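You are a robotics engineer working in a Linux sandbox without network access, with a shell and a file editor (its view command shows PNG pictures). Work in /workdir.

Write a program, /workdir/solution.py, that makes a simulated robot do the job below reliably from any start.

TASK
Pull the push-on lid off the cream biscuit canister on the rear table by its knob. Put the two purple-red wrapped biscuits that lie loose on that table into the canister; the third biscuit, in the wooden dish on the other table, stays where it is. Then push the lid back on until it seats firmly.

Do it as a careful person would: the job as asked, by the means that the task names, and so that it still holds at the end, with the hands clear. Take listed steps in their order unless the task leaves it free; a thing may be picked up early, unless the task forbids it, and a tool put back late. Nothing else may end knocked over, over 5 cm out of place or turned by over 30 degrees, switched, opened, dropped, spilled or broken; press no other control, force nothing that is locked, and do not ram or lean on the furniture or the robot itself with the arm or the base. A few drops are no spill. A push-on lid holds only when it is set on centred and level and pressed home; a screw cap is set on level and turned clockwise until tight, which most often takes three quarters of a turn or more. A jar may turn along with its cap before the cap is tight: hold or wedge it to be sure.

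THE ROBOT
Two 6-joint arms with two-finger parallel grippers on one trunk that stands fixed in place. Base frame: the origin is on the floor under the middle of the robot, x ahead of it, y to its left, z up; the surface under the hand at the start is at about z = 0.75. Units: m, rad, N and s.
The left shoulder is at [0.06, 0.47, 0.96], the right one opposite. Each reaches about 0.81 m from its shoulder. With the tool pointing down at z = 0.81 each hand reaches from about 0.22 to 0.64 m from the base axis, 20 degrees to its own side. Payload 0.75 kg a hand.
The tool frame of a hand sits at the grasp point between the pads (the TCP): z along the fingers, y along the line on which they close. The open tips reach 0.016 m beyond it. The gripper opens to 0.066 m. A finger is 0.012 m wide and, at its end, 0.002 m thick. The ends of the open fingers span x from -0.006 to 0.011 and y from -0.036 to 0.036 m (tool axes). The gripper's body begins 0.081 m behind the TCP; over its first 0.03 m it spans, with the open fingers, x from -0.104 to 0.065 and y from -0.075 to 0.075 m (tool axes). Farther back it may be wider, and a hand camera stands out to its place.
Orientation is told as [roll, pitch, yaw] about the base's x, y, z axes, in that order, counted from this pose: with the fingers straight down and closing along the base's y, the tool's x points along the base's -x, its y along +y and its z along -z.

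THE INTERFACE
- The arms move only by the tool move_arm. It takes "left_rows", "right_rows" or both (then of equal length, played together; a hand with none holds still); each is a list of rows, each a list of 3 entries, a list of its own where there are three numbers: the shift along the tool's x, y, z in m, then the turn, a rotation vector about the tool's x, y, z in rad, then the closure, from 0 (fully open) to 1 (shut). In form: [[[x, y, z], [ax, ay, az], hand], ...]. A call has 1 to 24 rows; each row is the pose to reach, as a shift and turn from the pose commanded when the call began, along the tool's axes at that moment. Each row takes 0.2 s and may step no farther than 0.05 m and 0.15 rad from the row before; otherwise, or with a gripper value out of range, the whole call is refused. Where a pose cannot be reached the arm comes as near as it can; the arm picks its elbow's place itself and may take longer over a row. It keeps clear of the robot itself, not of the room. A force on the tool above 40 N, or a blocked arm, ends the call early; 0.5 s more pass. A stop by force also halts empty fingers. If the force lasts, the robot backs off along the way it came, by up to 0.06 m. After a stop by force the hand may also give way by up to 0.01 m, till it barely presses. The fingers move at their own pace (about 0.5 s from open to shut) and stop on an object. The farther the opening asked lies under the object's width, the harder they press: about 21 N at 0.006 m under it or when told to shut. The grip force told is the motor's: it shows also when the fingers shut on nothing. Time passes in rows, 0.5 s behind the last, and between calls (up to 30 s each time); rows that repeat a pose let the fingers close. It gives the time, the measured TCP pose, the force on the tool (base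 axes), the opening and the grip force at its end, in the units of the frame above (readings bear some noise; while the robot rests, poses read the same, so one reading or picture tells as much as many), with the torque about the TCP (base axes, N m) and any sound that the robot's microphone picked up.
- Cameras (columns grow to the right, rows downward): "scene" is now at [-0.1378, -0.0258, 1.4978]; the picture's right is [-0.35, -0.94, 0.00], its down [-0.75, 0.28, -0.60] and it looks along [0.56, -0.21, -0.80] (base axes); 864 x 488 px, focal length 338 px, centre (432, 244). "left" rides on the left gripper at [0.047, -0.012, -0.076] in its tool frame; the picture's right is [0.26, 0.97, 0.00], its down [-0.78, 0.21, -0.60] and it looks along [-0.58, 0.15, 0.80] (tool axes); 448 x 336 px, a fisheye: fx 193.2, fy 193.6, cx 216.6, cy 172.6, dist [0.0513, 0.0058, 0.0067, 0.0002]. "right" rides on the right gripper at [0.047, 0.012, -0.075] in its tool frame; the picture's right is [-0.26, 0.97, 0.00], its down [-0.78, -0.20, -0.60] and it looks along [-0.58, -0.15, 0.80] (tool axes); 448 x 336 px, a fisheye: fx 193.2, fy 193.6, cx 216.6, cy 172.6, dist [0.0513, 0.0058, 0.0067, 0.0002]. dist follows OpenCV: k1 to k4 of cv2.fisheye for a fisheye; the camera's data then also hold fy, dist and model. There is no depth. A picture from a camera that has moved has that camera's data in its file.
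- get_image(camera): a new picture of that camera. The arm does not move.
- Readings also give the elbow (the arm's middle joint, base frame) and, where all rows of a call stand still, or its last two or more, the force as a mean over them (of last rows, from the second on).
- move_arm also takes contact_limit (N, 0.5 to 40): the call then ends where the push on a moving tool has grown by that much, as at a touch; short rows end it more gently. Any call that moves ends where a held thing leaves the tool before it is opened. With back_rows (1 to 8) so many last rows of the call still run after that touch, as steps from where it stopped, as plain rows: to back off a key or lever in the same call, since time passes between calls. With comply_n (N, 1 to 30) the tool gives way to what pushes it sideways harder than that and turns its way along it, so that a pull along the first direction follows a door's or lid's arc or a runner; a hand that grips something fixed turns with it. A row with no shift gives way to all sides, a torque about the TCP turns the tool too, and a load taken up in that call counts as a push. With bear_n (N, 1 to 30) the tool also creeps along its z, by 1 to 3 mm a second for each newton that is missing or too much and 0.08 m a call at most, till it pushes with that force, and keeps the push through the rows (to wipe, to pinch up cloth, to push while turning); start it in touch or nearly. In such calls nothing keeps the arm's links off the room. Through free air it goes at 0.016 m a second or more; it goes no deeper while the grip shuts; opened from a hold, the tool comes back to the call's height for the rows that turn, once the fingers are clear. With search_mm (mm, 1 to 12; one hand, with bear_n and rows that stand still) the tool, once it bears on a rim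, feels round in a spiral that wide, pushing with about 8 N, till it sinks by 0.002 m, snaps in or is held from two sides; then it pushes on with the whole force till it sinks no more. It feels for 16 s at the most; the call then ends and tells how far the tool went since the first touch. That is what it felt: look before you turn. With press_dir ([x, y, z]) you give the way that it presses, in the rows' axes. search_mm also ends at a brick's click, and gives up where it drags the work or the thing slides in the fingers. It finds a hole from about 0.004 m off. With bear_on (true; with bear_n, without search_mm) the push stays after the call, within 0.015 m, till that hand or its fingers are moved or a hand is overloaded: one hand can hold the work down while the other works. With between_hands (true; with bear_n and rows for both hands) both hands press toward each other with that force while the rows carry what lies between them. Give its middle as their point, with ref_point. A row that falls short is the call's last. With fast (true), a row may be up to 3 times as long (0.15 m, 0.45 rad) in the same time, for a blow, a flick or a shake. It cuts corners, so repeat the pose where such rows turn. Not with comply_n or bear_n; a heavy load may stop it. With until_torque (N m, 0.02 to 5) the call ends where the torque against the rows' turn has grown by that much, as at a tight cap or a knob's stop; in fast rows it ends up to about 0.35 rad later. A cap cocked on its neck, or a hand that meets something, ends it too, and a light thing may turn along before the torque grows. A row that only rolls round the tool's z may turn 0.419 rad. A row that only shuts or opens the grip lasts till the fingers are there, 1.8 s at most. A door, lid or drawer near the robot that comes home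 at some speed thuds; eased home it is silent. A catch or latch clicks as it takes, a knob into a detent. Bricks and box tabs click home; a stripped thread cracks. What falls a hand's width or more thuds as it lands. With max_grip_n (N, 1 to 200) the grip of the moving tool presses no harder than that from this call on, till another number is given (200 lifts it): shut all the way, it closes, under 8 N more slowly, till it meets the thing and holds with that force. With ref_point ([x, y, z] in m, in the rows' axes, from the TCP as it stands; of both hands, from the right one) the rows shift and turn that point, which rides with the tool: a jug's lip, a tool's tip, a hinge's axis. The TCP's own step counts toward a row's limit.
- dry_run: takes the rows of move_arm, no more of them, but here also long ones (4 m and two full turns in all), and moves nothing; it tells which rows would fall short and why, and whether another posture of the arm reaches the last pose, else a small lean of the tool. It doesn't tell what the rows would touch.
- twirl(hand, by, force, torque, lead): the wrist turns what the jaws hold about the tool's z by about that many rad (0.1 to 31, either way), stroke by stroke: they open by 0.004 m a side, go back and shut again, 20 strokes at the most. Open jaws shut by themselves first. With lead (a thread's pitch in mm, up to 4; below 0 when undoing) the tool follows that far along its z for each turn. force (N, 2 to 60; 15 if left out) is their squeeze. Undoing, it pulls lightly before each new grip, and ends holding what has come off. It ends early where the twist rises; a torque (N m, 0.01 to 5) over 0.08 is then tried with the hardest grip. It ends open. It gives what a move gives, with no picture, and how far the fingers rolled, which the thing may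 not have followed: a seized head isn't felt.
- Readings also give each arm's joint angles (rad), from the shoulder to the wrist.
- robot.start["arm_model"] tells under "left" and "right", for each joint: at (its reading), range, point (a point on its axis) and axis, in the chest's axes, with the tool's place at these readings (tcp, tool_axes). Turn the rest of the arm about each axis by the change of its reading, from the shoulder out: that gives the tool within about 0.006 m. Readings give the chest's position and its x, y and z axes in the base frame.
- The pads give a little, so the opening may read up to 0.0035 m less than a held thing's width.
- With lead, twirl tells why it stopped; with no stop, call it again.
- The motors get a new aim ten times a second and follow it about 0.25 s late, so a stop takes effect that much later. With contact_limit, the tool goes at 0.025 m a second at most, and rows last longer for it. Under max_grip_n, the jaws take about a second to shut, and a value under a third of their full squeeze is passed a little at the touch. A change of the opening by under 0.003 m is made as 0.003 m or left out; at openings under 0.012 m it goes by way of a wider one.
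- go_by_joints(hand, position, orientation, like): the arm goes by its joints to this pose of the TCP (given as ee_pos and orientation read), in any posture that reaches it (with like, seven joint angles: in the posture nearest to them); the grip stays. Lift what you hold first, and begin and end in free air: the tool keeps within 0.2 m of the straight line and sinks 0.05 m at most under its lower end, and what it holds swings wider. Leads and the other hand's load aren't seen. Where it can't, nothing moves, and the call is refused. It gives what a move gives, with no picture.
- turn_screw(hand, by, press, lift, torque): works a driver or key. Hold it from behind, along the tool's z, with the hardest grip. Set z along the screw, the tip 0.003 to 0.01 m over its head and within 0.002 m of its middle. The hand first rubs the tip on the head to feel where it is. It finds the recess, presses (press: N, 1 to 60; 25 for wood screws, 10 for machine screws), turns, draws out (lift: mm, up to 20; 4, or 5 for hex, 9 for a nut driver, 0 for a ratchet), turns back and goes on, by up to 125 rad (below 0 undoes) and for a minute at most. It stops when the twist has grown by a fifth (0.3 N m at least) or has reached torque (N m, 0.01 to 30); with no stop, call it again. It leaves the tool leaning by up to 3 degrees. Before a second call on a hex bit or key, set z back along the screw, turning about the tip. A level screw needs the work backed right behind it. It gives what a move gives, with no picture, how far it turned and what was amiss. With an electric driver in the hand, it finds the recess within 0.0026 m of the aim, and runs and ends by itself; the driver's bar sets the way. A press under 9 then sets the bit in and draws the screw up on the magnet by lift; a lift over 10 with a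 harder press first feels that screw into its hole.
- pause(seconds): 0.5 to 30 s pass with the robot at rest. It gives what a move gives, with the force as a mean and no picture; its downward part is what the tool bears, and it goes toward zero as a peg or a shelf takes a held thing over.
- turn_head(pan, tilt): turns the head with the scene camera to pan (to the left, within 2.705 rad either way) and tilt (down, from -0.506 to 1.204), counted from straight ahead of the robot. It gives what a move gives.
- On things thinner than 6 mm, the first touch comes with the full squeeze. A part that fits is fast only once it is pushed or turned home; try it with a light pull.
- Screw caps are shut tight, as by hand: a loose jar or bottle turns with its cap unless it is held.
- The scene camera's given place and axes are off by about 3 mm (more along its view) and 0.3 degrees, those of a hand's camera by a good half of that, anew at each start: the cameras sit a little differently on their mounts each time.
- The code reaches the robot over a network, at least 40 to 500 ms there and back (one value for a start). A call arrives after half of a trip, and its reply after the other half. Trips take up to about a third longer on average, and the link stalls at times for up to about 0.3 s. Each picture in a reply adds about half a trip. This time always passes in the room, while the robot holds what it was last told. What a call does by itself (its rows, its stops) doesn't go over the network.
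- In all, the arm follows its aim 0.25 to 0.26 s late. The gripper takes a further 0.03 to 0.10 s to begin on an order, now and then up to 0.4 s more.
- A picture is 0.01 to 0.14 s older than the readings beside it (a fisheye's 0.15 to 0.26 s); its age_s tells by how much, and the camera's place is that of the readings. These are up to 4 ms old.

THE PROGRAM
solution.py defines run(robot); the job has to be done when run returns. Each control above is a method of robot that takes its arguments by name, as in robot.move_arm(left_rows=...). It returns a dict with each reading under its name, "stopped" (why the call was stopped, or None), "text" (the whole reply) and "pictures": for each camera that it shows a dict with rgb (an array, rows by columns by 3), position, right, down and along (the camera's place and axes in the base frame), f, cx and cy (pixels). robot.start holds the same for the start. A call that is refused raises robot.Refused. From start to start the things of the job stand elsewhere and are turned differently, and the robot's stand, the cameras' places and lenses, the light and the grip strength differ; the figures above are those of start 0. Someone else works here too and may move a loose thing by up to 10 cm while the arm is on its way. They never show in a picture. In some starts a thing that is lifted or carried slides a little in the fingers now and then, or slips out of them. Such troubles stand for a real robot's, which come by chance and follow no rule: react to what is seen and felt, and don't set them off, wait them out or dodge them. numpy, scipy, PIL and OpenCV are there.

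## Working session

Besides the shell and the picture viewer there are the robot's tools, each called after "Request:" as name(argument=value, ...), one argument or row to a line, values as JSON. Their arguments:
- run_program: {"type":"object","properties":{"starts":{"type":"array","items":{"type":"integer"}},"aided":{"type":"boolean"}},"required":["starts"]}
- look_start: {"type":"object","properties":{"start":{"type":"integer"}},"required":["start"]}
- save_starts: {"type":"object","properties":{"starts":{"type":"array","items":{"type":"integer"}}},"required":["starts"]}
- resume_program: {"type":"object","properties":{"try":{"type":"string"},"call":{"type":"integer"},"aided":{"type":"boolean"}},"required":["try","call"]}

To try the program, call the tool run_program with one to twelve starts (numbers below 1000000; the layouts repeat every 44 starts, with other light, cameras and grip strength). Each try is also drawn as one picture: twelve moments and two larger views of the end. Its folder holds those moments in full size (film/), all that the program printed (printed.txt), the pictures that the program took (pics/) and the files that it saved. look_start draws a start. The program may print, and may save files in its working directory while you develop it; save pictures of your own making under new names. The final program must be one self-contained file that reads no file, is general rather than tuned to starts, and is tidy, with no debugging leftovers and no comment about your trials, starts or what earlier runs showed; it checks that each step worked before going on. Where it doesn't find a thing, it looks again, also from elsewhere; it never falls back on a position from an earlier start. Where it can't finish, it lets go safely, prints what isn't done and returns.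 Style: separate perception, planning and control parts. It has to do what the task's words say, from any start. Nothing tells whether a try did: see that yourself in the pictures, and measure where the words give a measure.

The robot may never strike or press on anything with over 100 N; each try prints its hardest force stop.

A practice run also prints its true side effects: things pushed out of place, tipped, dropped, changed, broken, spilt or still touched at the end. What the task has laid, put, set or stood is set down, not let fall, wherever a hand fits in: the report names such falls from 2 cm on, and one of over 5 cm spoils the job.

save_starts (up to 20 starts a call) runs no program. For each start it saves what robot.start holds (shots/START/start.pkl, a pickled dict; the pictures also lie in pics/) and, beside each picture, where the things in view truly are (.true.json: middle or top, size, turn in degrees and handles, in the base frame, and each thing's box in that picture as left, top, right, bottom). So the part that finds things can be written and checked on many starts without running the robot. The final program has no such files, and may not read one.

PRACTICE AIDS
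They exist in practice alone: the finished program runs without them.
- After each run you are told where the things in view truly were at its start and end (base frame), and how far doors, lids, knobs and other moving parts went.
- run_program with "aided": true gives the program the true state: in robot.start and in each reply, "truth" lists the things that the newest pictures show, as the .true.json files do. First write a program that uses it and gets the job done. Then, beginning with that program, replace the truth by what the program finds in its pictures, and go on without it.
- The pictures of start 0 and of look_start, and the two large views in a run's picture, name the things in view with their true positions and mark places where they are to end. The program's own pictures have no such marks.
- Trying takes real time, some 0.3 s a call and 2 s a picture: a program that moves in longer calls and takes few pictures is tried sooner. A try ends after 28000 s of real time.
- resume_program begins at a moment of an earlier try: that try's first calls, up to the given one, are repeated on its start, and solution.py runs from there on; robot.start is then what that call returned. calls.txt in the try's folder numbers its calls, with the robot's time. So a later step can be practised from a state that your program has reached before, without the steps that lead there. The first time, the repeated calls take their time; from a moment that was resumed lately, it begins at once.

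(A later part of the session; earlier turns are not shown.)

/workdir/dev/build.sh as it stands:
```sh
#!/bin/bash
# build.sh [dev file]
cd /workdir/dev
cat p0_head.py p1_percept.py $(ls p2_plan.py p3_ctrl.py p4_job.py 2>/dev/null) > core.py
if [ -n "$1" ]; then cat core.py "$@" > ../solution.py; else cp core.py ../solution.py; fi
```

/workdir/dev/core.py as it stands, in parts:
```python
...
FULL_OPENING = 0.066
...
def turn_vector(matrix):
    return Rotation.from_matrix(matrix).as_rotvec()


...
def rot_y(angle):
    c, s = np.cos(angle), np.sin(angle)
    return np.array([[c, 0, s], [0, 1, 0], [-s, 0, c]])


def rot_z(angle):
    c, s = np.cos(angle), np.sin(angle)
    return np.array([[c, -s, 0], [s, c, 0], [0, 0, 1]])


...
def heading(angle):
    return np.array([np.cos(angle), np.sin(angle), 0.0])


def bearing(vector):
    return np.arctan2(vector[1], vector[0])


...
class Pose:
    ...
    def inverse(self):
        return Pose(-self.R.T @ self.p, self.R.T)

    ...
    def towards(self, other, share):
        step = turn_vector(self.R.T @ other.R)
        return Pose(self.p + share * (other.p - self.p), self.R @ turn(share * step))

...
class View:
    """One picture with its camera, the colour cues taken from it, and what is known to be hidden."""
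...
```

```bash
cd /workdir/dev; cat p1_percept.py; cat t_scene.py; cat lib0.py
```

```text
# ======================================================================================
# Perception
# ======================================================================================

class View:
    """One picture with its camera, the colour cues taken from it, and what is known to be hidden."""

    def __init__(self, picture):
        self.rgb = np.asarray(picture["rgb"], np.float32)
        left, _, right = np.linalg.svd(np.array([picture["right"], picture["down"], picture["along"]]).T)
        self.pose = Pose(picture["position"], left @ right)
        self.focal = np.array([picture["f"], picture.get("fy", picture["f"])])
        self.centre = np.array([picture["cx"], picture["cy"]])
        self.fisheye = picture.get("dist")
        self.hidden = np.zeros(self.rgb.shape[:2], np.uint8)
        if self.fisheye is not None:
            rows, columns = np.indices(self.hidden.shape)
            self.hidden[np.hypot(columns - self.centre[0], rows - self.centre[1]) > 1.12 * self.focal[0]] = 1
        self.cues = self._colour_cues()

    def _colour_cues(self):
        """Maps that are high on cream ("pale"), on the label ("red") and on dark things.

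        The first two are measured against the wood's own tint, so that shadows, glare and
        the camera's colour cast hardly show in them.
        """
        r, g, b = cv2.split(cv2.GaussianBlur(self.rgb, (0, 0), 0.6))
        warm = (r > 0.6 * np.percentile(r, 90)) & (r > g) & (g > b) & (r < 250)
        if warm.sum() < 200:
            warm = r >= np.median(r)
        blue, green = b[warm] / (r[warm] + 1), g[warm] / (r[warm] + 1)
        wood = blue <= np.median(blue)
        blue, green = np.clip(np.median(blue[wood]), 0.2, 0.65), np.clip(np.median(green[wood]), 0.66, 0.9)
        share = (green - blue) / (1 - blue)
        light = cv2.GaussianBlur(r, (0, 0), 8) + 25
        return {"pale": (b - blue * r) / light, "red": (share * r + (1 - share) * b - g) / light,
                "dark": -(r + g + b) / 3 / light, "brown": -b / light,
                "tint": (b + 8) / (r + 8) - blue, "shade": np.log(r + g + b + 30)}

    def _distortion(self, theta):
        return 1 + sum(k * theta ** (2 * i + 2) for i, k in enumerate(self.fisheye))

    def project(self, points):
        local = (np.asarray(points) - self.pose.p) @ self.pose.R
        if self.fisheye is None:
            return self.centre + self.focal * local[..., :2] / np.maximum(local[..., 2:], 1e-3)
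        radius = np.maximum(np.hypot(local[..., 0], local[..., 1]), 1e-9)
        theta = np.minimum(np.arctan2(radius, local[..., 2]), 1.9)
        return self.centre + self.focal * local[..., :2] * (theta * self._distortion(theta) / radius)[..., None]

    def on_plane(self, pixels, z):
        """Where the rays of these pixels meet the level z; NaN where they do not."""
        flat = (np.asarray(pixels, float) - self.centre) / self.focal
        radius = np.maximum(np.linalg.norm(flat, axis=-1, keepdims=True), 1e-9)
        theta = np.arctan(radius)
        if self.fisheye is not None:
            for _ in range(8):
                theta = radius / self._distortion(theta)
        rays = np.concatenate([flat * np.sin(theta) / radius, np.cos(theta)], -1) @ self.pose.R.T
        return self.pose.p + rays * (z - self.pose.p[2]) / np.where(rays[..., 2:] < -0.03, rays[..., 2:], np.nan)

    def sample(self, cue, pixels):
        """The cue at these pixels (an n by m by 2 array); NaN where they are hidden or outside."""
        image = np.where(self.hidden > 0, np.nan, self.cues[cue]).astype(np.float32)
        chunks = np.array_split(pixels.astype(np.float32), len(pixels) // 30000 + 1)
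        return np.vstack([cv2.remap(image, chunk, None, cv2.INTER_LINEAR, borderValue=np.nan) for chunk in chunks])

    def outline(self, points, count):
        """Evenly spread points, in order, on the outline of the convex body round these points."""
        along = unit(points.mean(0) - self.pose.p)
        local = (points - self.pose.p) @ swing(UP, along)
        flat = local[:, :2] / np.maximum(local[:, 2:], 1e-3)
        hull = cv2.convexHull((1000 * flat).astype(np.float32), returnPoints=False).ravel()
        hull = np.append(hull, hull[0])
        run = np.append(0, np.cumsum(np.linalg.norm(np.diff(flat[hull], axis=0), axis=1)))
        marks = (np.arange(count) + 0.5) * run[-1] / count
        return np.stack([np.interp(marks, run, points[hull, k]) for k in range(3)], 1)

    def silhouette(self, points, margin=0):
        mask = np.zeros_like(self.hidden)
        polygon = np.clip(self.project(self.outline(points, 80)), -3000, 3000).round().astype(np.int32)
        cv2.fillPoly(mask, [polygon], 1)
        if margin:
            cv2.polylines(mask, [polygon], True, 1, 2 * margin)
        return mask

    def hide(self, points, margin=2):
        self.hidden |= self.silhouette(points, margin)

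    def hide_fingers(self, tool, opening):
        for side in (-1, 1):
            corners = tool.apply(finger_corners(opening, side))
            for pair in zip(corners, corners[1:]):
                self.hide(np.vstack(pair), 5)


@dataclass
class Sighting:
    pose: Pose
    support: float               # the share of the visible outline that the picture bears out
    seen: float                  # the share of the outline that is not hidden


def mean_seen(values, least=0.3):
    """The mean along the last axis of what is not hidden; NaN if too little is left."""
    count = np.isfinite(values).sum(-1)
    return np.where(count >= least * values.shape[-1], np.nansum(values, -1) / np.maximum(count, 1), np.nan)


def find_edges(view, cue, pixels, reach):
    """For a closed outline: its normals, and the distance to and strength of the cue's best fall."""
    tangents = np.roll(pixels, -1, 0) - np.roll(pixels, 1, 0)
    normals = unit(np.stack([tangents[:, 1], -tangents[:, 0]], 1) + 1e-12)
    normals *= np.sign(np.sum(normals * (pixels - pixels.mean(0))))
    steps = np.arange(-reach - 2, reach + 2.1, 0.5)
    values = view.sample(cue, pixels[:, None] + steps[:, None] * normals[:, None])
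    falls = (values[:, :-6] + values[:, 1:-5] - values[:, 5:-1] - values[:, 6:]) / 2
    steps = steps[3:-3]
    visible = np.isfinite(falls[:, np.abs(steps) <= 1.5]).all(1)
    falls = np.nan_to_num(falls)
    best = np.argmax((falls * np.exp(-0.5 * (steps / (1.5 * reach)) ** 2))[:, 1:-1], 1) + 1
    before, peak, after = (falls[np.arange(len(best)), best + k] for k in (-1, 0, 1))
    finer = np.clip(0.25 * (before - after) / np.minimum(before - 2 * peak + after, -1e-6), -0.5, 0.5)
    return normals, steps[best] + finer, np.where(visible, peak, 0), visible


def fit_outline(view, parts, guess, doubt, reaches):
    """Move a pose until the outlines of its parts lie on the picture's edges.

    parts: (shape, cue, least edge strength, number of outline points) each.
    doubt: how far off the guess may be in x, y, z and in turns about them; 0 holds that fixed.
    reaches: how far to look for edges, in pixels, round by round.
    """
    doubt = np.asarray(doubt, float)
    state = np.zeros(6)          # in units of the doubt
    for reach in reaches:
        pose = Pose(guess.p + state[:3] * doubt[:3], turn(state[3:] * doubt[3:]) @ guess.R)
        slopes, gaps, trust, visible = [], [], [], []
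        for shape, cue, least, count in parts:
            points = view.outline(pose.apply(shape), count)
            pixels = view.project(points)
            normals, gap, strength, clear = find_edges(view, cue, pixels, reach)
            motions = list(np.eye(3)) + [np.cross(axis, points - pose.p) for axis in np.eye(3)]
            slopes.append(np.stack([np.sum((view.project(points + 1e-4 * m) - pixels) * normals, 1) / 1e-4
                                    for m in motions], 1) * doubt)
            gaps.append(gap)
            trust.append(np.clip(strength / least - 0.5, 0, 1))
            visible.append(clear)
        slopes, gaps, trust, visible = (np.concatenate(a) for a in (slopes, gaps, trust, visible))
        step = np.zeros(6)
        for _ in range(6):
            weights = trust / (1 + ((gaps - slopes @ step) / (0.3 * reach)) ** 2) ** 2
            step = np.linalg.solve(slopes.T @ (weights[:, None] * slopes) + np.eye(6),
                                   slopes.T @ (weights * gaps) - state)
        state += step
    borne = (trust > 0.3) & (np.abs(gaps - slopes @ step) < 1.2)
    pose = Pose(guess.p + state[:3] * doubt[:3], turn(state[3:] * doubt[3:]) @ guess.R)
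    return Sighting(pose, borne.sum() / max(visible.sum(), 1), visible.mean())


def search_places(z, around=None, span=0.04, step=0.003):
    """A level grid of places: round a given one, or over the whole work area."""
    spans = (WORK_X, WORK_Y) if around is None else [(c - span, c + span) for c in around[:2]]
    x, y = np.meshgrid(*(np.arange(low, high, step) for low, high in spans))
    return np.stack([x.ravel(), y.ravel(), np.full(x.size, z)], 1)


def probe(view, cue, places, offsets):
    """The cue at these offsets from each place."""
    return view.sample(cue, view.project(places[:, None] + offsets))


def best_place(places, scores, least):
    scores = np.nan_to_num(scores, nan=-1.0)
    return places[np.argmax(scores)] if scores.max() > least else None


def pose_doubt(view, height=0.008, tilt=0.07, yaw=0.0):
    """How far a thing may seem to be from upright and from its level. A hand camera's pose is loose."""
    if view.fisheye is None:
        return [0.02, 0.02, 0, 0, 0, yaw]
    return [0.02, 0.02, height, tilt, tilt, yaw]


def fit_lid(view, guess, doubt, reaches=(6, 4, 3, 2, 2)):
    parts = [(LID_SHAPE, "pale", 0.05, 90), (KNOB_SHAPE, "brown", 0.08, 30)]
    return fit_outline(view, parts, guess, doubt, reaches)


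def find_lid(view, z, around=None, span=0.04):
    """The lid, upright with its origin at height z: a cream disc with a brown knob on it."""
    places = search_places(z, around, span)
    disc = mean_seen(probe(view, "tint", places, revolve([(0.028, 0.010), (0.044, 0.008)], 12)))
    beyond = mean_seen(probe(view, "tint", places, revolve([(0.072, 0.0)], 16)))
    knob = mean_seen(probe(view, "tint", places, revolve([(0.0, 0.027), (0.005, 0.027)], 4)), 0.6)
    scores = np.sqrt(np.clip(disc - beyond, 0, None) * np.clip(disc - knob, 0, None))
    place = best_place(places, scores, 0.08)
    if place is None:
        return None
    reaches = (3, 2, 2) if view.fisheye is None else (10, 8, 6, 4, 3, 2, 2)
    sighting = fit_lid(view, Pose(place), pose_doubt(view), reaches)
    return sighting if sighting.support > 0.4 else None


def fit_mouth(view, guess, doubt, reaches=(6, 4, 3, 2, 2)):
    return fit_outline(view, [(MOUTH_SHAPE, "dark", 0.12, 120)], guess, doubt, reaches)


def find_mouth(view, around=None, span=0.04):
    """The open canister: a dark disc at the rim's height with a bright border."""
    places = search_places(RIM_Z, around, span)
    inside = probe(view, "shade", places, revolve([(0.044, 0.0)], 36))
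    outside = probe(view, "shade", places, revolve([(0.060, 0.0)], 36))
    contrast = np.clip(outside - inside, -0.5, 0.8)
    scores = np.nansum(contrast, 1) / (np.isfinite(contrast).sum(1) + 5)
    place = best_place(places, scores, 0.25)
    if place is None:
        return None
    reaches = (3, 2, 2) if view.fisheye is None else (10, 8, 6, 4, 3, 2, 2)
    sighting = fit_mouth(view, Pose(place), pose_doubt(view, tilt=0.05), reaches)
    return sighting if sighting.support > 0.55 else None


def red_patches(view):
    """The middles, on the table, of the label-coloured patches in the work area, strongest first."""
    red = np.where(view.hidden > 0, 0, view.cues["red"])
    count, labels, _, middles = cv2.connectedComponentsWithStats((red > 0.07).astype(np.uint8))
    patches = []
    for k in range(1, count):
        place = view.on_plane(middles[k], TABLE_Z + 0.012)
        if not (WORK_X[0] - 0.03 < place[0] < WORK_X[1] + 0.05 and WORK_Y[0] < place[1] < WORK_Y[1]):
            continue
        pixel_area = (np.linalg.norm(place - view.pose.p) / view.focal[0]) ** 2
        values = red[labels == k]
        if values.max() > 0.13 and values.sum() * pixel_area > 1.5e-5:
            patches.append((values.sum() * pixel_area, place))
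    return [place for _, place in sorted(patches, key=lambda patch: -patch[0])]


def fit_biscuit(view, guess, doubt, reaches=(6, 4, 3, 2, 2)):
    return fit_outline(view, [(LABEL_SHAPE, "red", 0.05, 80)], guess, doubt, reaches)


def biscuit_at(view, patch):
    """The biscuit whose label shows at this place."""
    places = search_places(TABLE_Z + BISCUIT[2] / 2, patch, 0.026, 0.002)
    top = np.array([[x, y, 0.007] for x in (-0.021, -0.012, 0, 0.012, 0.021) for y in (-0.012, 0, 0.012)])
    best = (-1.0, None)
    for yaw in np.arange(0, np.pi, np.pi / 18):
        R = rot_z(yaw)
        border = view.outline(patch + (LABEL_SHAPE + np.sign(LABEL_SHAPE) * 0.003) @ R.T, 24) - patch
        inside = np.nan_to_num(np.clip(probe(view, "red", places, top @ R.T), 0, 0.3), nan=0.08)
        outside = np.nan_to_num(np.clip(probe(view, "red", places, border), 0, 0.3))
        scores = inside.mean(1) - 1.5 * outside.mean(1)
        if scores.max() > best[0]:
            best = (scores.max(), Pose(places[np.argmax(scores)], R))
    reaches = (3, 2, 2) if view.fisheye is None else (8, 6, 4, 3, 2, 2)
    return fit_biscuit(view, best[1], pose_doubt(view, tilt=0.05, yaw=0.3), reaches)


def find_biscuits(view):
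    """All biscuits that lie in the work area."""
    found = []
    for patch in red_patches(view):
        if all(flat_distance(patch, other.pose.p) > 0.035 for other in found):
            sighting = biscuit_at(view, patch)
            if sighting.support > 0.4:
                found.append(sighting)
    return found


import pickle,json,time
from core import *
np.set_printoptions(precision=1,suppress=True)
for s in range(32):
    d=pickle.load(open(f'../shots/{s}/start.pkl','rb'))
    th=json.load(open(f'../shots/{s}/pics/000_scene.true.json'))['things']
    t0=time.time(); v=View(d['pictures']['scene']); L=find_lid(v,RIM_Z)
    lid=[t for t in th if t['name']=='lid'][0]
    o=f'{s} '+('nolid' if L is None else f"{(L.pose.p-lid['centre'])[:2]*1000} {L.support:.2f}")
    if L: v.hide(np.vstack([L.pose.apply(CAN_SHAPE),L.pose.apply(LID_SHAPE),L.pose.apply(KNOB_SHAPE)]),1)
    for b in find_biscuits(v):
        t=min([t for t in th if 'wrapped' in t['name']],key=lambda t:flat_distance(t['centre'],b.pose.p))
        o+=f" | {(b.pose.p-t['centre'])[:2]*1000} {(np.degrees(b.pose.yaw)-t['yaw']+90)%180-90:.0f} {b.support:.2f} {b.seen:.1f}"
    print(o,'%.1fs'%(time.time()-t0))
import pickle, time
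import numpy as np, cv2
from scipy.spatial.transform import Rotation as Rot
np.set_printoptions(precision=4,suppress=True,linewidth=150)
R0=np.diag([-1.,1,-1])
def rx(a): return Rot.from_rotvec([a,0,0]).as_matrix()
def ry(a): return Rot.from_rotvec([0,a,0]).as_matrix()
def rz(a): return Rot.from_rotvec([0,0,a]).as_matrix()
def rpy2R(o): return Rot.from_euler('xyz',o).as_matrix()@R0
def R2rpy(R): return Rot.from_matrix(R@R0).as_euler('xyz')
def logR(R): return Rot.from_matrix(R).as_rotvec()
def expR(v): return Rot.from_rotvec(v).as_matrix()
SH={'left':np.array([.06,.47,.96]),'right':np.array([.06,-.47,.96])}
SG={'left':-1,'right':1}
def fk(h,q):
    s=SG[h]
    R=rz(s*q[0])@ry(q[1]); p=SH[h]+R@[.0595,0,.3]
    R=R@ry(q[3]); p=p+R@[0,0,.3]
    R=R@rz(s*q[4])@ry(q[5])@rz(s*q[6])
    return p+R@[0,0,.2],R
def tilted(az,t,flip=False):
    R=rz(az)@ry(-t)@R0
    return R@rz(np.pi) if flip else R
class Bot:
    def __init__(s,robot):
        s.r=robot; s.last=robot.start; s.log=[('start',{},robot.start)]
        s.cmd={h:s.pose(h) for h in SH}; s.g={h:1-s.last[h+'_gripper_width']/.066 for h in SH}
        s.g={h:float(np.clip(v,0,1)) for h,v in s.g.items()}
    def pose(s,h): return np.array(s.last[h+'_ee_pos']),rpy2R(s.last[h+'_orientation'])
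    def call(s,name,tag='',**k):
        r=getattr(s.r,name)(**k)
        s.log.append((name+':'+tag,k,r))
        if 'left_ee_pos' in r: s.last=r
        return r
    def show(s,h,tag):
        r=s.last;p,R=s.pose(h)
        print(len(s.log)-1,tag,'t',r['clock'],'p',p,'dp',(p-s.cmd[h][0])*1000,'dR',np.degrees(logR(R@s.cmd[h][1].T)).round(1),'F',r[h+'_wrist_force'],'w',r[h+'_gripper_width'],r[h+'_gripper_force'],'stop',r['stopped'],list(r.get('pictures',{})))
    def go(s,h,p=None,R=None,g=None,v=.03,w=.12,hold=0,tag='',**k):
        p0,Ra=s.cmd[h]
        p=p0 if p is None else np.array(p,float); R=Ra if R is None else R
        if g is not None: s.g[h]=g
        d=Ra.T@(p-p0); rv=logR(Ra.T@R)
        n=int(max(1,np.ceil(np.linalg.norm(d)/v),np.ceil(np.linalg.norm(rv)/w)))
        if n+hold>24:
            s.go(h,(p0+p)/2,Ra@expR(rv/2),v=v,w=w,**k); return s.go(h,p,R,v=v,w=w,hold=hold,tag=tag,**k)
        rows=[[list(map(float,d*f)),list(map(float,rv*f)),s.g[h]] for f in list(np.arange(1,n+1)/n)+[1]*hold]
        r=s.call('move_arm',tag,**{h+'_rows':rows},**k)
        s.cmd[h]=(p,R); s.show(h,tag)
        if r['stopped']: s.cmd[h]=s.pose(h); print(r['text'])
        return r
    def pic(s,c,tag=''):
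        r=s.call('get_image',tag,camera=c); return r
    def save(s): pickle.dump(s.log,open('log.pkl','wb'))
def thing(r,n): return [t for t in r['truth'] if t['name']==n]
def state(r,names=('lid','biscuit canister')):
    return [(t['name'][:8],t['centre'],t['tilt']) for t in r['truth'] if t['name'] in names], r.get('heard')
def settle(b,h,p,R,n=2,tag='fix'):
    for i in range(n):
        pm,Rm=b.pose(h); pc,Rc=b.cmd[h]
        b.go(h,pc+(p-pm),R@Rm.T@Rc,tag=tag)
LIM=np.array([[-3.05433, 3.05433], [-1.81514, 1.22173], [0.0, 0.0], [0.03491, 3.10669], [-3.05433, 3.05433], [-1.8326, 2.19911], [-3.05433, 3.05433]])
def ik(h,p,R):
    s=SG[h]; d=p-.2*R[:,2]-SH[h]; az=np.arctan2(d[1],d[0]); r=np.hypot(d[0],d[1])
    L1=np.hypot(.0595,.3); be=np.arctan2(.0595,.3); c=(d@d-L1*L1-.09)/(.6*L1)
    if abs(c)>1: return None
    ga=np.arccos(c); a1=np.arctan2(r,d[2])-np.arctan2(.3*np.sin(ga),L1+.3*c)
    M=(rz(az)@ry(a1+ga)).T@R
    b=np.arccos(M[2,2]); a=np.arctan2(M[1,2],M[0,2]); cc=np.arctan2(M[2,1],-M[2,0])
    return np.array([s*az,a1-be,0,ga+be,s*a,b,s*cc])
def goj(b,h,p,R,tag='j'):
    q0=np.array(b.last[h+'_joint angles']); q1=ik(h,p,R); print('q',q0,q1)
    n=int(np.ceil(np.abs(q1-q0).max()/1.2))
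    for i in range(n):
        p0,Ra=b.cmd[h]; rows=[]
        for f in np.arange(1,25)/24:
            pp,RR=fk(h,q0+(q1-q0)*(i+f)/n)
            rows.append([list(map(float,Ra.T@(pp-p0))),list(map(float,logR(Ra.T@RR))),b.g[h]])
        b.call('move_arm',tag,**{h+'_rows':rows}); b.cmd[h]=(pp,RR); b.show(h,tag)
```

View /workdir/start0/pics/000_scene.png

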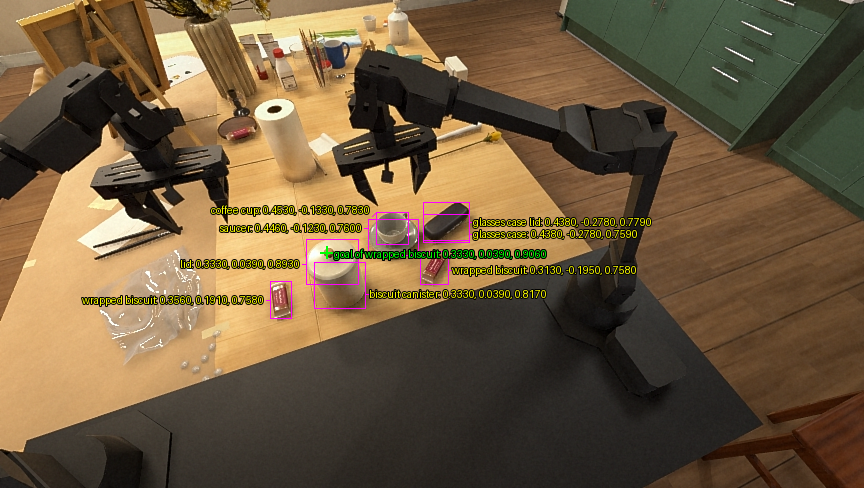

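```bash
cd /workdir; cat tab.py; python tab.py | head -60; cat dev/sheet.py; cat dev/ov.py; python - <<'E'
import json
print(json.dumps(json.load(open('shots/0/pics/000_scene.true.json')))[:2500])
E
```

```text
import json,pickle,numpy as np
for s in range(32):
    th={}
    for c in ['scene','left','right']:
        for t in json.load(open(f'shots/{s}/pics/000_{c}.true.json'))['things']:
            th[(t['name'],tuple(t['centre']))]=t
    d=pickle.load(open(f'shots/{s}/start.pkl','rb'))
    print(s,'L',d['left_ee_pos'],'R',d['right_ee_pos'],d['head pan, tilt'],d['pictures']['scene']['position'],d['pictures']['scene']['f'],d['pictures']['left']['f'])
    for k,t in sorted(th.items()):
        if 'case lid' in t['name']: continue
        print('    ',t['name'],t['centre'],t.get('size'),t.get('yaw'),t.get('foot_top_z'),t.get('handles',''))
0 L [0.3027, 0.1842, 1.1121] R [0.2707, -0.1046, 1.0979] [-0.358, 0.93] [-0.1378 -0.0258  1.4978] 338.4 193.2
     biscuit canister [0.333, 0.039, 0.817] [0.106, 0.106, 0.135] 61.0 [0.75, 0.885] 
     coffee cup [0.453, -0.133, 0.783] [0.108, 0.082, 0.057] -55.0 [0.755, 0.812] 
     glasses case [0.438, -0.278, 0.759] [0.15, 0.06, 0.018] 114.0 [0.75, 0.768] 
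     lid [0.333, 0.039, 0.893] [0.112, 0.112, 0.044] 61.0 [0.871, 0.915] [[0.333, 0.039, 0.91]]
     saucer [0.446, -0.123, 0.76] [0.136, 0.133, 0.021] 90.0 [0.75, 0.771] 
     wrapped biscuit [0.313, -0.195, 0.758] [0.094, 0.034, 0.016] -47.0 [0.75, 0.766] 
     wrapped biscuit [0.356, 0.191, 0.758] [0.094, 0.034, 0.016] -179.0 [0.75, 0.766] 
1 L [0.2741, 0.095, 1.0706] R [0.272, -0.1009, 1.0704] [0.175, 0.962] [-0.1361  0.0124  1.4955] 352.7 193.2
     biscuit canister [0.357, 0.026, 0.817] [0.106, 0.106, 0.135] -76.0 [0.75, 0.885] 
     coffee cup [0.59, -0.183, 0.783] [0.108, 0.082, 0.057] -55.0 [0.755, 0.812] 
     lid [0.357, 0.026, 0.893] [0.112, 0.112, 0.044] -76.0 [0.871, 0.915] [[0.357, 0.026, 0.91]]
     saucer [0.583, -0.173, 0.76] [0.136, 0.133, 0.021] 90.0 [0.75, 0.771] 
     wrapped biscuit [0.273, -0.167, 0.758] [0.094, 0.034, 0.016] 87.0 [0.75, 0.766] 
     wrapped biscuit [0.467, 0.143, 0.758] [0.094, 0.034, 0.016] 33.0 [0.75, 0.766] 
2 L [0.2796, 0.0781, 1.0955] R [0.3051, -0.1798, 1.1278] [-0.038, 1.061] [-0.1413 -0.0025  1.4886] 306.5 193.2
     biscuit canister [0.432, -0.034, 0.817] [0.106, 0.106, 0.135] 93.0 [0.75, 0.885] 
     coffee cup [0.59, -0.183, 0.783] [0.108, 0.082, 0.057] -55.0 [0.755, 0.812] 
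     lid [0.432, -0.034, 0.893] [0.112, 0.112, 0.044] 93.0 [0.871, 0.915] [[0.432, -0.034, 0.91]]
     wrapped biscuit [0.359, 0.114, 0.758] [0.094, 0.034, 0.016] 167.0 [0.75, 0.766] 
     wrapped biscuit [0.375, -0.182, 0.758] [0.094, 0.034, 0.016] 40.0 [0.75, 0.766] 
3 L [0.2607, 0.1281, 1.096] R [0.2792, -0.0775, 1.0701] [-0.166, 0.846] [-0.1297 -0.013   1.5041] 350.4 193.2
     biscuit canister [0.553, 0.015, 0.817] [0.106, 0.106, 0.135] -113.0 [0.75, 0.885] 
     lid [0.553, 0.015, 0.893] [0.112, 0.112, 0.044] -113.0 [0.871, 0.915] [[0.553, 0.015, 0.91]]
     wrapped biscuit [0.338, -0.137, 0.758] [0.094, 0.034, 0.016] 63.0 [0.75, 0.766] 
     wrapped biscuit [0.454, 0.219, 0.758] [0.094, 0.034, 0.016] 20.0 [0.75, 0.766] 
4 L [0.2666, 0.1144, 1.071] R [0.3158, -0.1611, 1.0716] [-0.218, 0.74] [-0.1256 -0.0179  1.5128] 382.6 193.2
     biscuit canister [0.553, 0.009, 0.817] [0.106, 0.106, 0.135] -119.0 [0.75, 0.885] 
     coffee cup [0.648, -0.191, 0.783] [0.108, 0.082, 0.057] -55.0 [0.755, 0.812] 
     lid [0.553, 0.009, 0.893] [0.112, 0.112, 0.044] -119.0 [0.871, 0.915] [[0.553, 0.009, 0.91]]
     wrapped biscuit [0.438, -0.112, 0.758] [0.094, 0.034, 0.016] 153.0 [0.75, 0.766] 
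     wrapped biscuit [0.485, 0.126, 0.758] [0.094, 0.034, 0.016] -173.0 [0.75, 0.766] 
5 L [0.3202, 0.2703, 1.1047] R [0.3957, -0.4709, 1.0364] [-0.044, 0.979] [-0.1361 -0.0031  1.4942] 341.2 193.2
     biscuit canister [0.531, 0.191, 0.817] [0.106, 0.106, 0.135] 132.0 [0.75, 0.885] 
     lid [0.531, 0.191, 0.893] [0.112, 0.112, 0.044] 132.0 [0.871, 0.915] [[0.531, 0.191, 0.91]]
     silk tulip [0.745, -0.413, 0.762] [0.292, 0.035, 0.033] -88.0 [0.736, 0.787] 
     wrapped biscuit [0.392, -0.045, 0.758] [0.094, 0.034, 0.016] 65.0 [0.75, 0.766] 
     wrapped biscuit [0.454, 0.365, 0.758] [0.094, 0.034, 0.016] -30.0 [0.75, 0.766] 
6 L [0.3097, 0.2811, 1.1258] R [0.2862, -0.047, 1.0697] [0.407, 0.995] [-0.1427  0.0277  1.4931] 346.2 193.2
     biscuit canister [0.428, 0.155, 0.817] [0.106, 0.106, 0.135] -175.0 [0.75, 0.885] 
     lid [0.428, 0.155, 0.893] [0.112, 0.112, 0.044] -175.0 [0.871, 0.915] [[0.428, 0.155, 0.91]]
     wrapped biscuit [0.369, -0.053, 0.758] [0.094, 0.034, 0.016] 54.0 [0.75, 0.766] 
     wrapped biscuit [0.608, 0.282, 0.758] [0.094, 0.034, 0.016] -31.0 [0.75, 0.766] 
7 L [0.2637, 0.1202, 1.0711] R [0.2643, -0.1193, 1.0709] [0.396, 0.773] [-0.1315  0.0316  1.51  ] 325.1 193.2
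     biscuit canister [0.431, 0.036, 0.817] [0.106, 0.106, 0.135] -60.0 [0.75, 0.885] 
     lid [0.431, 0.036, 0.893] [0.112, 0.112, 0.044] -60.0 [0.871, 0.915] [[0.431, 0.036, 0.91]]
     wrapped biscuit [0.353, -0.133, 0.758] [0.094, 0.034, 0.016] 118.0 [0.75, 0.766] 
     wrapped biscuit [0.353, 0.173, 0.758] [0.094, 0.034, 0.016] 156.0 [0.75, 0.766] 
8 L [0.3015, 0.2906, 1.1204] R [0.2884, -0.0273, 1.0701] [0.155, 1.068] [-0.1426  0.0101  1.4882] 291.2 193.2
     biscuit canister [0.379, 0.121, 0.817] [0.106, 0.106, 0.135] -121.0 [0.75, 0.885] 
     coffee cup [0.454, -0.083, 0.783] [0.108, 0.082, 0.057] -55.0 [0.755, 0.812] 
     glasses case [0.439, -0.228, 0.759] [0.15, 0.06, 0.018] 114.0 [0.75, 0.768] 
     lid [0.379, 0.121, 0.893] [0.112, 0.112, 0.044] -121.0 [0.871, 0.915] [[0.379, 0.121, 0.91]]
     saucer [0.447, -0.073, 0.76] [0.136, 0.133, 0.021] 90.0 [0.75, 0.771] 
     wrapped biscuit [0.344, -0.116, 0.758] [0.094, 0.034, 0.016] -81.0 [0.75, 0.766] 
     wrapped biscuit [0.387, 0.291, 0.758] [0.094, 0.034, 0.016] 135.0 [0.75, 0.766] 
9 L [0.2847, 0.0573, 1.0698] R [0.3034, -0.1829, 1.0717] [-0.134, 0.726] [-0.1239 -0.0113  1.5139] 382.8 193.2
     biscuit canister [0.541, -0.133, 0.817] [0.106, 0.106, 0.135] -164.0 [0.75, 0.885] 
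     coffee cup [0.598, -0.291, 0.783] [0.108, 0.082, 0.057] -55.0 [0.755, 0.812] 
     lid [0.541, -0.133, 0.893] [0.112, 0.112, 0.044] -164.0 [0.871, 0.915] [[0.541, -0.133, 0.91]]
import pickle,sys,numpy as np,cv2
log=pickle.load(open(sys.argv[1]+'/log.pkl','rb'))
cams=sys.argv[2].split(','); sc=float(sys.argv[3]) if len(sys.argv)>3 else 1.5
lo,hi=(int(sys.argv[4]),int(sys.argv[5])) if len(sys.argv)>5 else (1,9999)
ims=[]
for i,(n,k,r) in enumerate(log):
    if not lo<=i<=hi: continue
    for c,p in r.get('pictures',{}).items():
        if c in cams:
            im=p['rgb'][:,:,::-1]
            if c=='scene': im=im[40:40+336,208:208+448]
            im=cv2.resize(im,None,fx=sc,fy=sc,interpolation=cv2.INTER_CUBIC)
            cv2.putText(im,f'{i} {c} {n.split(":")[-1]}',(5,20),0,.6,(0,255,0),2); ims.append(im)
n=max(1,int(1800//ims[0].shape[1]))
while len(ims)%n: ims.append(ims[0]*0)
cv2.imwrite('/workdir/pics/sheet.png',np.vstack([np.hstack(ims[i:i+n]) for i in range(0,len(ims),n)]))
import pickle,sys,numpy as np,cv2
from cam0 import *
log=pickle.load(open(sys.argv[1]+'/log.pkl','rb'))
ids=list(map(int,sys.argv[2].split(',')));sc=2
ims=[]
for i in ids:
    r=log[i][2]
    for c,p in r['pictures'].items():
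        im=cv2.resize(p['rgb'][:,:,::-1],None,fx=sc,fy=sc,interpolation=cv2.INTER_CUBIC)
        for t in log[0][2]['truth']:
            if t['name']=='lid':
                for rr,z in [(.056,.885),(.053,.75),(.01,.91)]: dots(im,proj(p,circ(t['centre'],rr,z)),sc,(255,0,0))
            if t['name']=='wrapped biscuit': dots(im,proj(p,box(t)),sc,(0,255,0))
            if t['name']=='saucer': dots(im,proj(p,circ(t['centre'],.067,.77)),sc,(0,255,0))
        if c=='scene': im=im[80:80+672,416:416+896]
        ims.append(im)
cv2.imwrite('/workdir/pics/sheet.png',np.vstack([np.hstack(ims[i:i+2]) for i in range(0,len(ims),2)]))
{"time_s": 0.0, "things": [{"name": "biscuit canister", "centre": [0.333, 0.039, 0.817], "size": [0.106, 0.106, 0.135], "yaw": 61.0, "tilt": 0, "foot_top_z": [0.75, 0.885], "box": [314, 262, 365, 308]}, {"name": "wrapped biscuit", "centre": [0.313, -0.195, 0.758], "size": [0.094, 0.034, 0.016], "yaw": -47.0, "tilt": 0, "foot_top_z": [0.75, 0.766], "box": [420, 251, 448, 284]}, {"name": "wrapped biscuit", "centre": [0.356, 0.191, 0.758], "size": [0.094, 0.034, 0.016], "yaw": -179.0, "tilt": 0, "foot_top_z": [0.75, 0.766], "box": [270, 281, 291, 318]}, {"name": "lid", "centre": [0.333, 0.039, 0.893], "size": [0.112, 0.112, 0.044], "yaw": 61.0, "tilt": 0, "foot_top_z": [0.871, 0.915], "handles": [[0.333, 0.039, 0.91]], "box": [306, 239, 358, 284]}, {"name": "coffee cup", "centre": [0.453, -0.133, 0.783], "size": [0.108, 0.082, 0.057], "yaw": -55.0, "tilt": 0, "foot_top_z": [0.755, 0.812], "box": [376, 212, 408, 244]}, {"name": "saucer", "centre": [0.446, -0.123, 0.76], "size": [0.136, 0.133, 0.021], "yaw": 90.0, "tilt": 0, "foot_top_z": [0.75, 0.771], "box": [368, 219, 418, 255]}, {"name": "glasses case lid", "centre": [0.438, -0.278, 0.779], "handles": [[0.464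, -0.266, 0.774]], "moves": "turns", "axis": [0.41, -0.91, 0.0], "pivot": [0.409, -0.291, 0.768], "now": -0.0, "shut_open": [0.0, 95.0], "box": [423, 202, 469, 240]}, {"name": "glasses case", "centre": [0.438, -0.278, 0.759], "size": [0.15, 0.06, 0.018], "yaw": 114.0, "tilt": 0, "foot_top_z": [0.75, 0.768], "box": [423, 214, 469, 242]}]}Traceback (most recent call last):
  File "/workdir/tab.py", line 11, in <module>
    print('    ',t['name'],t['centre'],t.get('size'),t.get('yaw'),t.get('foot_top_z'),t.get('handles',''))
    ~~~~~^^^^^^^^^^^^^^^^^^^^^^^^^^^^^^^^^^^^^^^^^^^^^^^^^^^^^^^^^^^^^^^^^^^^^^^^^^^^^^^^^^^^^^^^^^^^^^^^^
BrokenPipeError: [Errno 32] Broken pipe
```

```bash
cd /workdir/dev
cat > p2_plan.py <<'E'
# ======================================================================================
# Planning
# ======================================================================================

SIDES = ("left", "right")
SHOULDERS = {"left": np.array([0.06, 0.47, 0.96]), "right": np.array([0.06, -0.47, 0.96])}
UPPER_ARM = np.array([0.0595, 0.0, 0.3])
FOREARM = 0.3
HAND_LENGTH = 0.2
# Waist, shoulder, elbow, forearm roll, wrist pitch, hand roll: within the joints' stops,
# and short of the stretched elbow and the straight wrist.
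JOINT_RANGE = np.array([[-2.0, -1.3, 0.48, -2.6, 0.25, -2.9], [2.0, 1.15, 2.9, 2.6, 2.1, 2.9]])
STRAIGHT_DOWN = np.diag([-1.0, 1.0, -1.0])
PARKED = np.array([0.0, -0.25, 1.55, 0.0, 1.6, 0.0])


def hand_attitude(azimuth, tilt, camera_low=True):
    """Fingers tilted from the vertical towards an azimuth, closing along a level line."""
    return rot_z(azimuth) @ rot_y(-tilt) @ STRAIGHT_DOWN @ rot_z(0.0 if camera_low else np.pi)


def arm_chain(side, joints):
    """The elbow, the wrist and the tool's pose at these joint angles."""
    R = rot_z(joints[0]) @ rot_y(joints[1])
    elbow = SHOULDERS[side] + R @ UPPER_ARM
    R = R @ rot_y(joints[2])
    wrist = elbow + FOREARM * R[:, 2]
    R = R @ rot_z(joints[3]) @ rot_y(joints[4]) @ rot_z(joints[5])
    return elbow, wrist, Pose(wrist + HAND_LENGTH * R[:, 2], R)


def tool_pose(side, joints):
    return arm_chain(side, joints)[2]


def solve_joints(side, tool):
    """The elbow-up joint angles for a tool pose, or for the nearest one if it is too far."""
    reach = tool.p - HAND_LENGTH * tool.axis - SHOULDERS[side]
    upper, crank = np.linalg.norm(UPPER_ARM), np.arctan2(UPPER_ARM[0], UPPER_ARM[2])
    bend = np.arccos(np.clip((reach @ reach - upper ** 2 - FOREARM ** 2) / (2 * upper * FOREARM), -1, 1))
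    lean = (np.arctan2(np.hypot(reach[0], reach[1]), reach[2])
            - np.arctan2(FOREARM * np.sin(bend), upper + FOREARM * np.cos(bend)))
    waist = bearing(reach)
    M = (rot_z(waist) @ rot_y(lean + bend)).T @ tool.R
    return np.array([waist, lean - crank, bend + crank, np.arctan2(M[1, 2], M[0, 2]),
                     np.arccos(np.clip(M[2, 2], -1, 1)), np.arctan2(M[2, 1], -M[2, 0])])


def joint_room(side, tool):
    """The least angle between a joint and the end of its range; below 0 the pose is out of reach."""
    joints = solve_joints(side, tool)
    return float(min((joints - JOINT_RANGE[0]).min(), (JOINT_RANGE[1] - joints).min()))


E
cat > p3_ctrl.py <<'E'
# ======================================================================================
# Control
# ======================================================================================

class Setback(Exception):
    """A step did not work out."""


class Link:
    """The robot and its newest readings."""

    def __init__(self, robot):
        self.robot = robot
        self.readings = robot.start
        self.sounds = ""

    def call(self, name, **arguments):
        reply = getattr(self.robot, name)(**arguments)
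        if "left_ee_pos" in reply:
            self.readings = reply
        self.sounds += str(reply.get("heard") or "")
        return reply

    def look(self, camera):
        return View(self.call("get_image", camera=camera)["pictures"][camera])


class Arm:
    """Moves one arm so that its readings, not merely its commands, arrive at a pose.

    A soft joint rests short of its aim by a sag and by its friction. Both are added to the
    aim, and what error is left after a free move is learnt for each way of turning.
    """

    FRICTION = np.array([0.0025, 0.014, 0.0075, 0.004, 0.004, 0.004])
    ROWS = 24

    def __init__(self, link, side):
        self.link, self.side = link, side
        self.mirror = np.array([1, 1, 1, 1, 1, 1] if side == "right" else [-1, 1, 1, -1, 1, -1])
        self.command = self.pose
        self.command_known = False
        self.closure = float(np.clip(1 - self.opening / FULL_OPENING, 0, 1))
        self.trim = {1: np.zeros(6), -1: np.zeros(6)}

    def _reading(self, name):
        return self.link.readings[f"{self.side}_{name}"]

    @property
    def pose(self):
        return Pose(self._reading("ee_pos"),
                    Rotation.from_euler("xyz", self._reading("orientation")).as_matrix() @ STRAIGHT_DOWN)

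    @property
    def joints(self):
        return solve_joints(self.side, self.pose)

    @property
    def opening(self):
        return self._reading("gripper_width")

    def _sag(self, joints):
        elbow, wrist, tool = arm_chain(self.side, joints)
        upper, fore, hand = np.diff([SHOULDERS[self.side], elbow, wrist, tool.p], axis=0) @ heading(joints[0])
        return np.array([0, -0.043 * (1.35 * upper + fore + 0.4 * hand), -0.021 * (fore + 0.4 * hand), 0, -0.003, 0])

    def _aims(self, path):
        """The aims that bring the joints along a path, and the way each joint is turning at its end."""
        last = self.joints
        lag = solve_joints(self.side, self.command) - last - self._sag(last)
        way = np.clip((lag - (self.trim[1] + self.trim[-1]) / 2) / self.FRICTION, -1, 1)
        aims = []
        for joints in path:
            way = np.clip(way + (joints - last) / 0.001, -1, 1)
            trim = (self.trim[1] * (1 + way) + self.trim[-1] * (1 - way)) / 2
            aims.append(tool_pose(self.side, joints + self._sag(joints) + way * self.FRICTION + trim))
            last = joints
        return aims, way

    def _send(self, aims, hold, **options):
        """Run through these commanded poses; returns why the robot stopped early, if it did."""
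        poses = []
        for start, end in zip([self.command] + aims, aims):
            step = max(np.linalg.norm(end.p - start.p) / 0.048,
                       np.linalg.norm(turn_vector(start.R.T @ end.R)) / 0.145)
            poses += [start.towards(end, k / (int(step) + 1)) for k in range(1, int(step) + 2)]
        poses += [poses[-1]] * hold
        for first in range(0, len(poses), self.ROWS):
            batch = poses[first:first + self.ROWS]
            steps = [self.command.inverse() @ pose for pose in batch]
            rows = [[step.p.tolist(), turn_vector(step.R).tolist(), self.closure] for step in steps]
            stopped = self.link.call("move_arm", **{f"{self.side}_rows": rows}, **options)["stopped"]
            if stopped:
                self.command, self.command_known = self.pose, False
                return stopped
            self.command = batch[-1]
        return None

    def _follow(self, path, free, hold=1, **options):
        start = self.joints
        aims, way = self._aims(path)
        stopped = self._send(aims, hold, **options)
        if stopped and free:
            raise Setback(f"the {self.side} arm was stopped ({stopped})")
        if free and self.command_known:
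            error = np.clip(path[-1] - self.joints, -0.01, 0.01)
            far = np.abs(path[-1] - start) > 0.02
            for sign in (1, -1):
                learnt = error * np.where(way * sign > 0.99, 1.0, np.where(far, 0.5, 0.0))
                self.trim[sign] = np.clip(self.trim[sign] + learnt, -0.02, 0.02)
        return stopped

    def anchor(self):
        """In free air: give an absolute command, since all other moves count from the last one."""
        if not self.command_known:
            joints = self.joints
            self.command = tool_pose(self.side, joints + self._sag(joints))
            self.link.call("go_by_joints", hand=self.side, position=self.command.p.tolist(),
                           orientation=Rotation.from_matrix(self.command.R @ STRAIGHT_DOWN).as_euler("xyz").tolist(),
                           like=list(self._reading("joint angles")))
            self.command_known = True

    def travel(self, path):
        """Follow a path of joint angles through free air."""
        self.anchor()
        self._follow(path, free=True)

    def move(self, target, speed=0.12, free=True, **options):
        """Go straight to a pose. Unless `free`, the hand may touch things on its way."""
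        start = self.pose
        turning = np.linalg.norm(turn_vector(start.R.T @ target.R))
        count = int(max(np.linalg.norm(target.p - start.p) / (0.2 * speed), turning / speed)) + 1
        path = [solve_joints(self.side, start.towards(target, k / count)) for k in range(1, count + 1)]
        return self._follow(path, free, **options)

    def settle(self, target, tolerance=0.001, speed=0.12):
        """Go straight to a pose in free air and work off what error is left."""
        for _ in range(4):
            self.move(target, speed)
            if np.linalg.norm(self.pose.p - target.p) < tolerance:
                break

    def set_opening(self, opening, force=200):
        self.closure = float(np.clip(1 - opening / FULL_OPENING, 0, 1))
        self._send([self.command], hold=2, max_grip_n=force)


E
cat > dwrap.py <<'E'


# ---------------- development wrapper ----------------
import pickle, time, traceback
np.set_printoptions(precision=4, suppress=True, linewidth=170)
class Logged:
    def __init__(s, robot):
        s._r = robot; s.start = robot.start; s.Refused = robot.Refused; s.log = [('start', {}, robot.start)]; s.last = robot.start
    def __getattr__(s, name):
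        def f(**k):
            r = getattr(s._r, name)(**k)
            s.log.append((name, k, r))
            if 'left_ee_pos' in r: s.last = r
            if r.get('stopped') or r.get('heard'): print('  #', len(s.log) - 1, name, 'stopped:', r.get('stopped'), 'heard:', r.get('heard'))
            return r
        return f
    def save(s):
        pickle.dump(s.log, open('log.pkl', 'wb'))
        pickle.dump(LAGS, open('lags.pkl', 'wb'))
LAGS = []
_follow0 = Arm._follow
def _follow1(self, path, free, hold=1, **o):
    st = self.joints; aims, way = self._aims(path)
    r = _follow0(self, path, free, hold, **o)
    if free and self.command_known:
        LAGS.append((self.side, st, path[-1], solve_joints(self.side, self.command), self.joints, way, self.closure))
    return r
Arm._follow = _follow1
def truth(robot, name):
    return [t for t in robot.last.get('truth', []) if t['name'] == name]
def run(robot):
    robot = Logged(robot)
    try:
        main(robot)
    except Exception:
        traceback.print_exc(); print(traceback.format_exc()[-1200:])
    finally:
        robot.save()
E
cat > d_survey.py <<'E'
def main(robot):
    link = Link(robot)
    for side in SIDES:
        arm = Arm(link, side)
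        q = arm.joints
        arm.travel([q + (PARKED - q) * k / 8 for k in range(1, 9)])
    link.call("turn_head", pan=0.0, tilt=0.95)
    link.call("pause", seconds=0.5)
    link.look("scene")
E
./build.sh dwrap.py d_survey.py; python - <<'E'
from core import *
print(tool_pose('left',PARKED).p, tool_pose('left',PARKED).axis)
E
```

```text
[0.38034642 0.47       1.15145228] [ 0.23924933  0.         -0.97095817]
```

Request:
run_program(
  starts=[0,1,2,3],
)

```text
start 0: the program ran to its end; ended at 10 s after 7 calls; force stops 0; side effects: none; picture: runs/012_start0/film.png
truly, at the start (base frame, m): biscuit canister middle [0.333, 0.039, 0.817], turned 61.0 degrees; wrapped biscuit middle [0.313, -0.195, 0.758], turned -47.0 degrees; wrapped biscuit middle [0.356, 0.191, 0.758], turned -179.0 degrees; lid middle [0.333, 0.039, 0.893], turned 61.0 degrees; coffee cup middle [0.453, -0.133, 0.783], turned -55.0 degrees; saucer middle [0.446, -0.123, 0.76], turned 90.0 degrees; glasses case lid middle [0.438, -0.278, 0.779], turned to -0.0 degrees (shut 0.0, open 95.0); glasses case middle [0.438, -0.278, 0.759], turned 114.0 degrees
truly, at the end (base frame, m): biscuit canister middle [0.333, 0.039, 0.817], turned 61.0 degrees; wrapped biscuit middle [0.313, -0.195, 0.758], turned -47.0 degrees; wrapped biscuit middle [0.356, 0.191, 0.758], turned -179.0 degrees; plastic wrapping film middle [0.458, 0.48, 0.754], its own corners [[0.62, 0.426, 0.758], [0.542, 0.629, 0.754], [0.304, 0.524, 0.762], [0.375, 0.371, 0.782]], 90% lying open; glasses case lid middle [0.438, -0.278, 0.779], turned to -0.0 degrees (shut 0.0, open 95.0); glasses case middle [0.438, -0.278, 0.759], turned 114.0 degrees
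truly, parts that move: glasses case lid turns from 0 (shut) to 95 (open) degrees: -0 at the start, -0 to -0 on the way, -0 at the end

start 1: the program ran to its end; ended at 13 s after 7 calls; force stops 0; side effects: none; picture: runs/012_start1/film.png
truly, at the start (base frame, m): biscuit canister middle [0.357, 0.026, 0.817], turned -76.0 degrees; wrapped biscuit middle [0.273, -0.167, 0.758], turned 87.0 degrees; wrapped biscuit middle [0.467, 0.143, 0.758], turned 33.0 degrees; lid middle [0.357, 0.026, 0.893], turned -76.0 degrees; coffee cup middle [0.59, -0.183, 0.783], turned -55.0 degrees; saucer middle [0.583, -0.173, 0.76], turned 90.0 degrees
truly, at the end (base frame, m): biscuit canister middle [0.357, 0.026, 0.817], turned -76.0 degrees; wrapped biscuit middle [0.273, -0.167, 0.758], turned 87.0 degrees; wrapped biscuit middle [0.467, 0.143, 0.758], turned 33.0 degrees; plastic wrapping film middle [0.508, 0.43, 0.754], its own corners [[0.67, 0.376, 0.758], [0.592, 0.58, 0.754], [0.354, 0.474, 0.762], [0.425, 0.321, 0.782]], 90% lying open; glasses case lid middle [0.575, -0.328, 0.779], turned to -0.0 degrees (shut 0.0, open 95.0)
truly, parts that move: glasses case lid turns from 0 (shut) to 95 (open) degrees: -0 at the start, -0 to -0 on the way, -0 at the end

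start 2: the program ran to its end; ended at 10 s after 7 calls; force stops 0; side effects: none; picture: runs/012_start2/film.png
truly, at the start (base frame, m): biscuit canister middle [0.432, -0.034, 0.817], turned 93.0 degrees; wrapped biscuit middle [0.375, -0.182, 0.758], turned 40.0 degrees; wrapped biscuit middle [0.359, 0.114, 0.758], turned 167.0 degrees; lid middle [0.432, -0.034, 0.893], turned 93.0 degrees; coffee cup middle [0.59, -0.183, 0.783], turned -55.0 degrees
truly, at the end (base frame, m): biscuit canister middle [0.432, -0.034, 0.817], turned 93.0 degrees; wrapped biscuit middle [0.375, -0.182, 0.758], turned 40.0 degrees; wrapped biscuit middle [0.359, 0.114, 0.758], turned 167.0 degrees; plastic wrapping film middle [0.558, 0.43, 0.754], its own corners [[0.72, 0.376, 0.758], [0.642, 0.579, 0.754], [0.404, 0.474, 0.762], [0.475, 0.321, 0.782]], 90% lying open; glasses case lid middle [0.574, -0.328, 0.779], turned to -0.0 degrees (shut 0.0, open 95.0)
truly, parts that move: glasses case lid turns from 0 (shut) to 95 (open) degrees: -0 at the start, -0 to -0 on the way, -0 at the end

start 3: the program ran to its end; ended at 11 s after 7 calls; force stops 0; side effects: none; picture: runs/012_start3/film.png
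truly, at the start (base frame, m): biscuit canister middle [0.553, 0.015, 0.817], turned -113.0 degrees; wrapped biscuit middle [0.338, -0.137, 0.758], turned 63.0 degrees; wrapped biscuit middle [0.454, 0.219, 0.758], turned 20.0 degrees; lid middle [0.553, 0.015, 0.893], turned -113.0 degrees
truly, at the end (base frame, m): biscuit canister middle [0.553, 0.015, 0.817], turned -113.0 degrees; wrapped biscuit middle [0.338, -0.137, 0.758], turned 63.0 degrees; wrapped biscuit middle [0.454, 0.219, 0.758], turned 20.0 degrees; plastic wrapping film middle [0.508, 0.48, 0.754], its own corners [[0.669, 0.426, 0.758], [0.592, 0.63, 0.754], [0.354, 0.524, 0.762], [0.425, 0.371, 0.782]], 90% lying open
```

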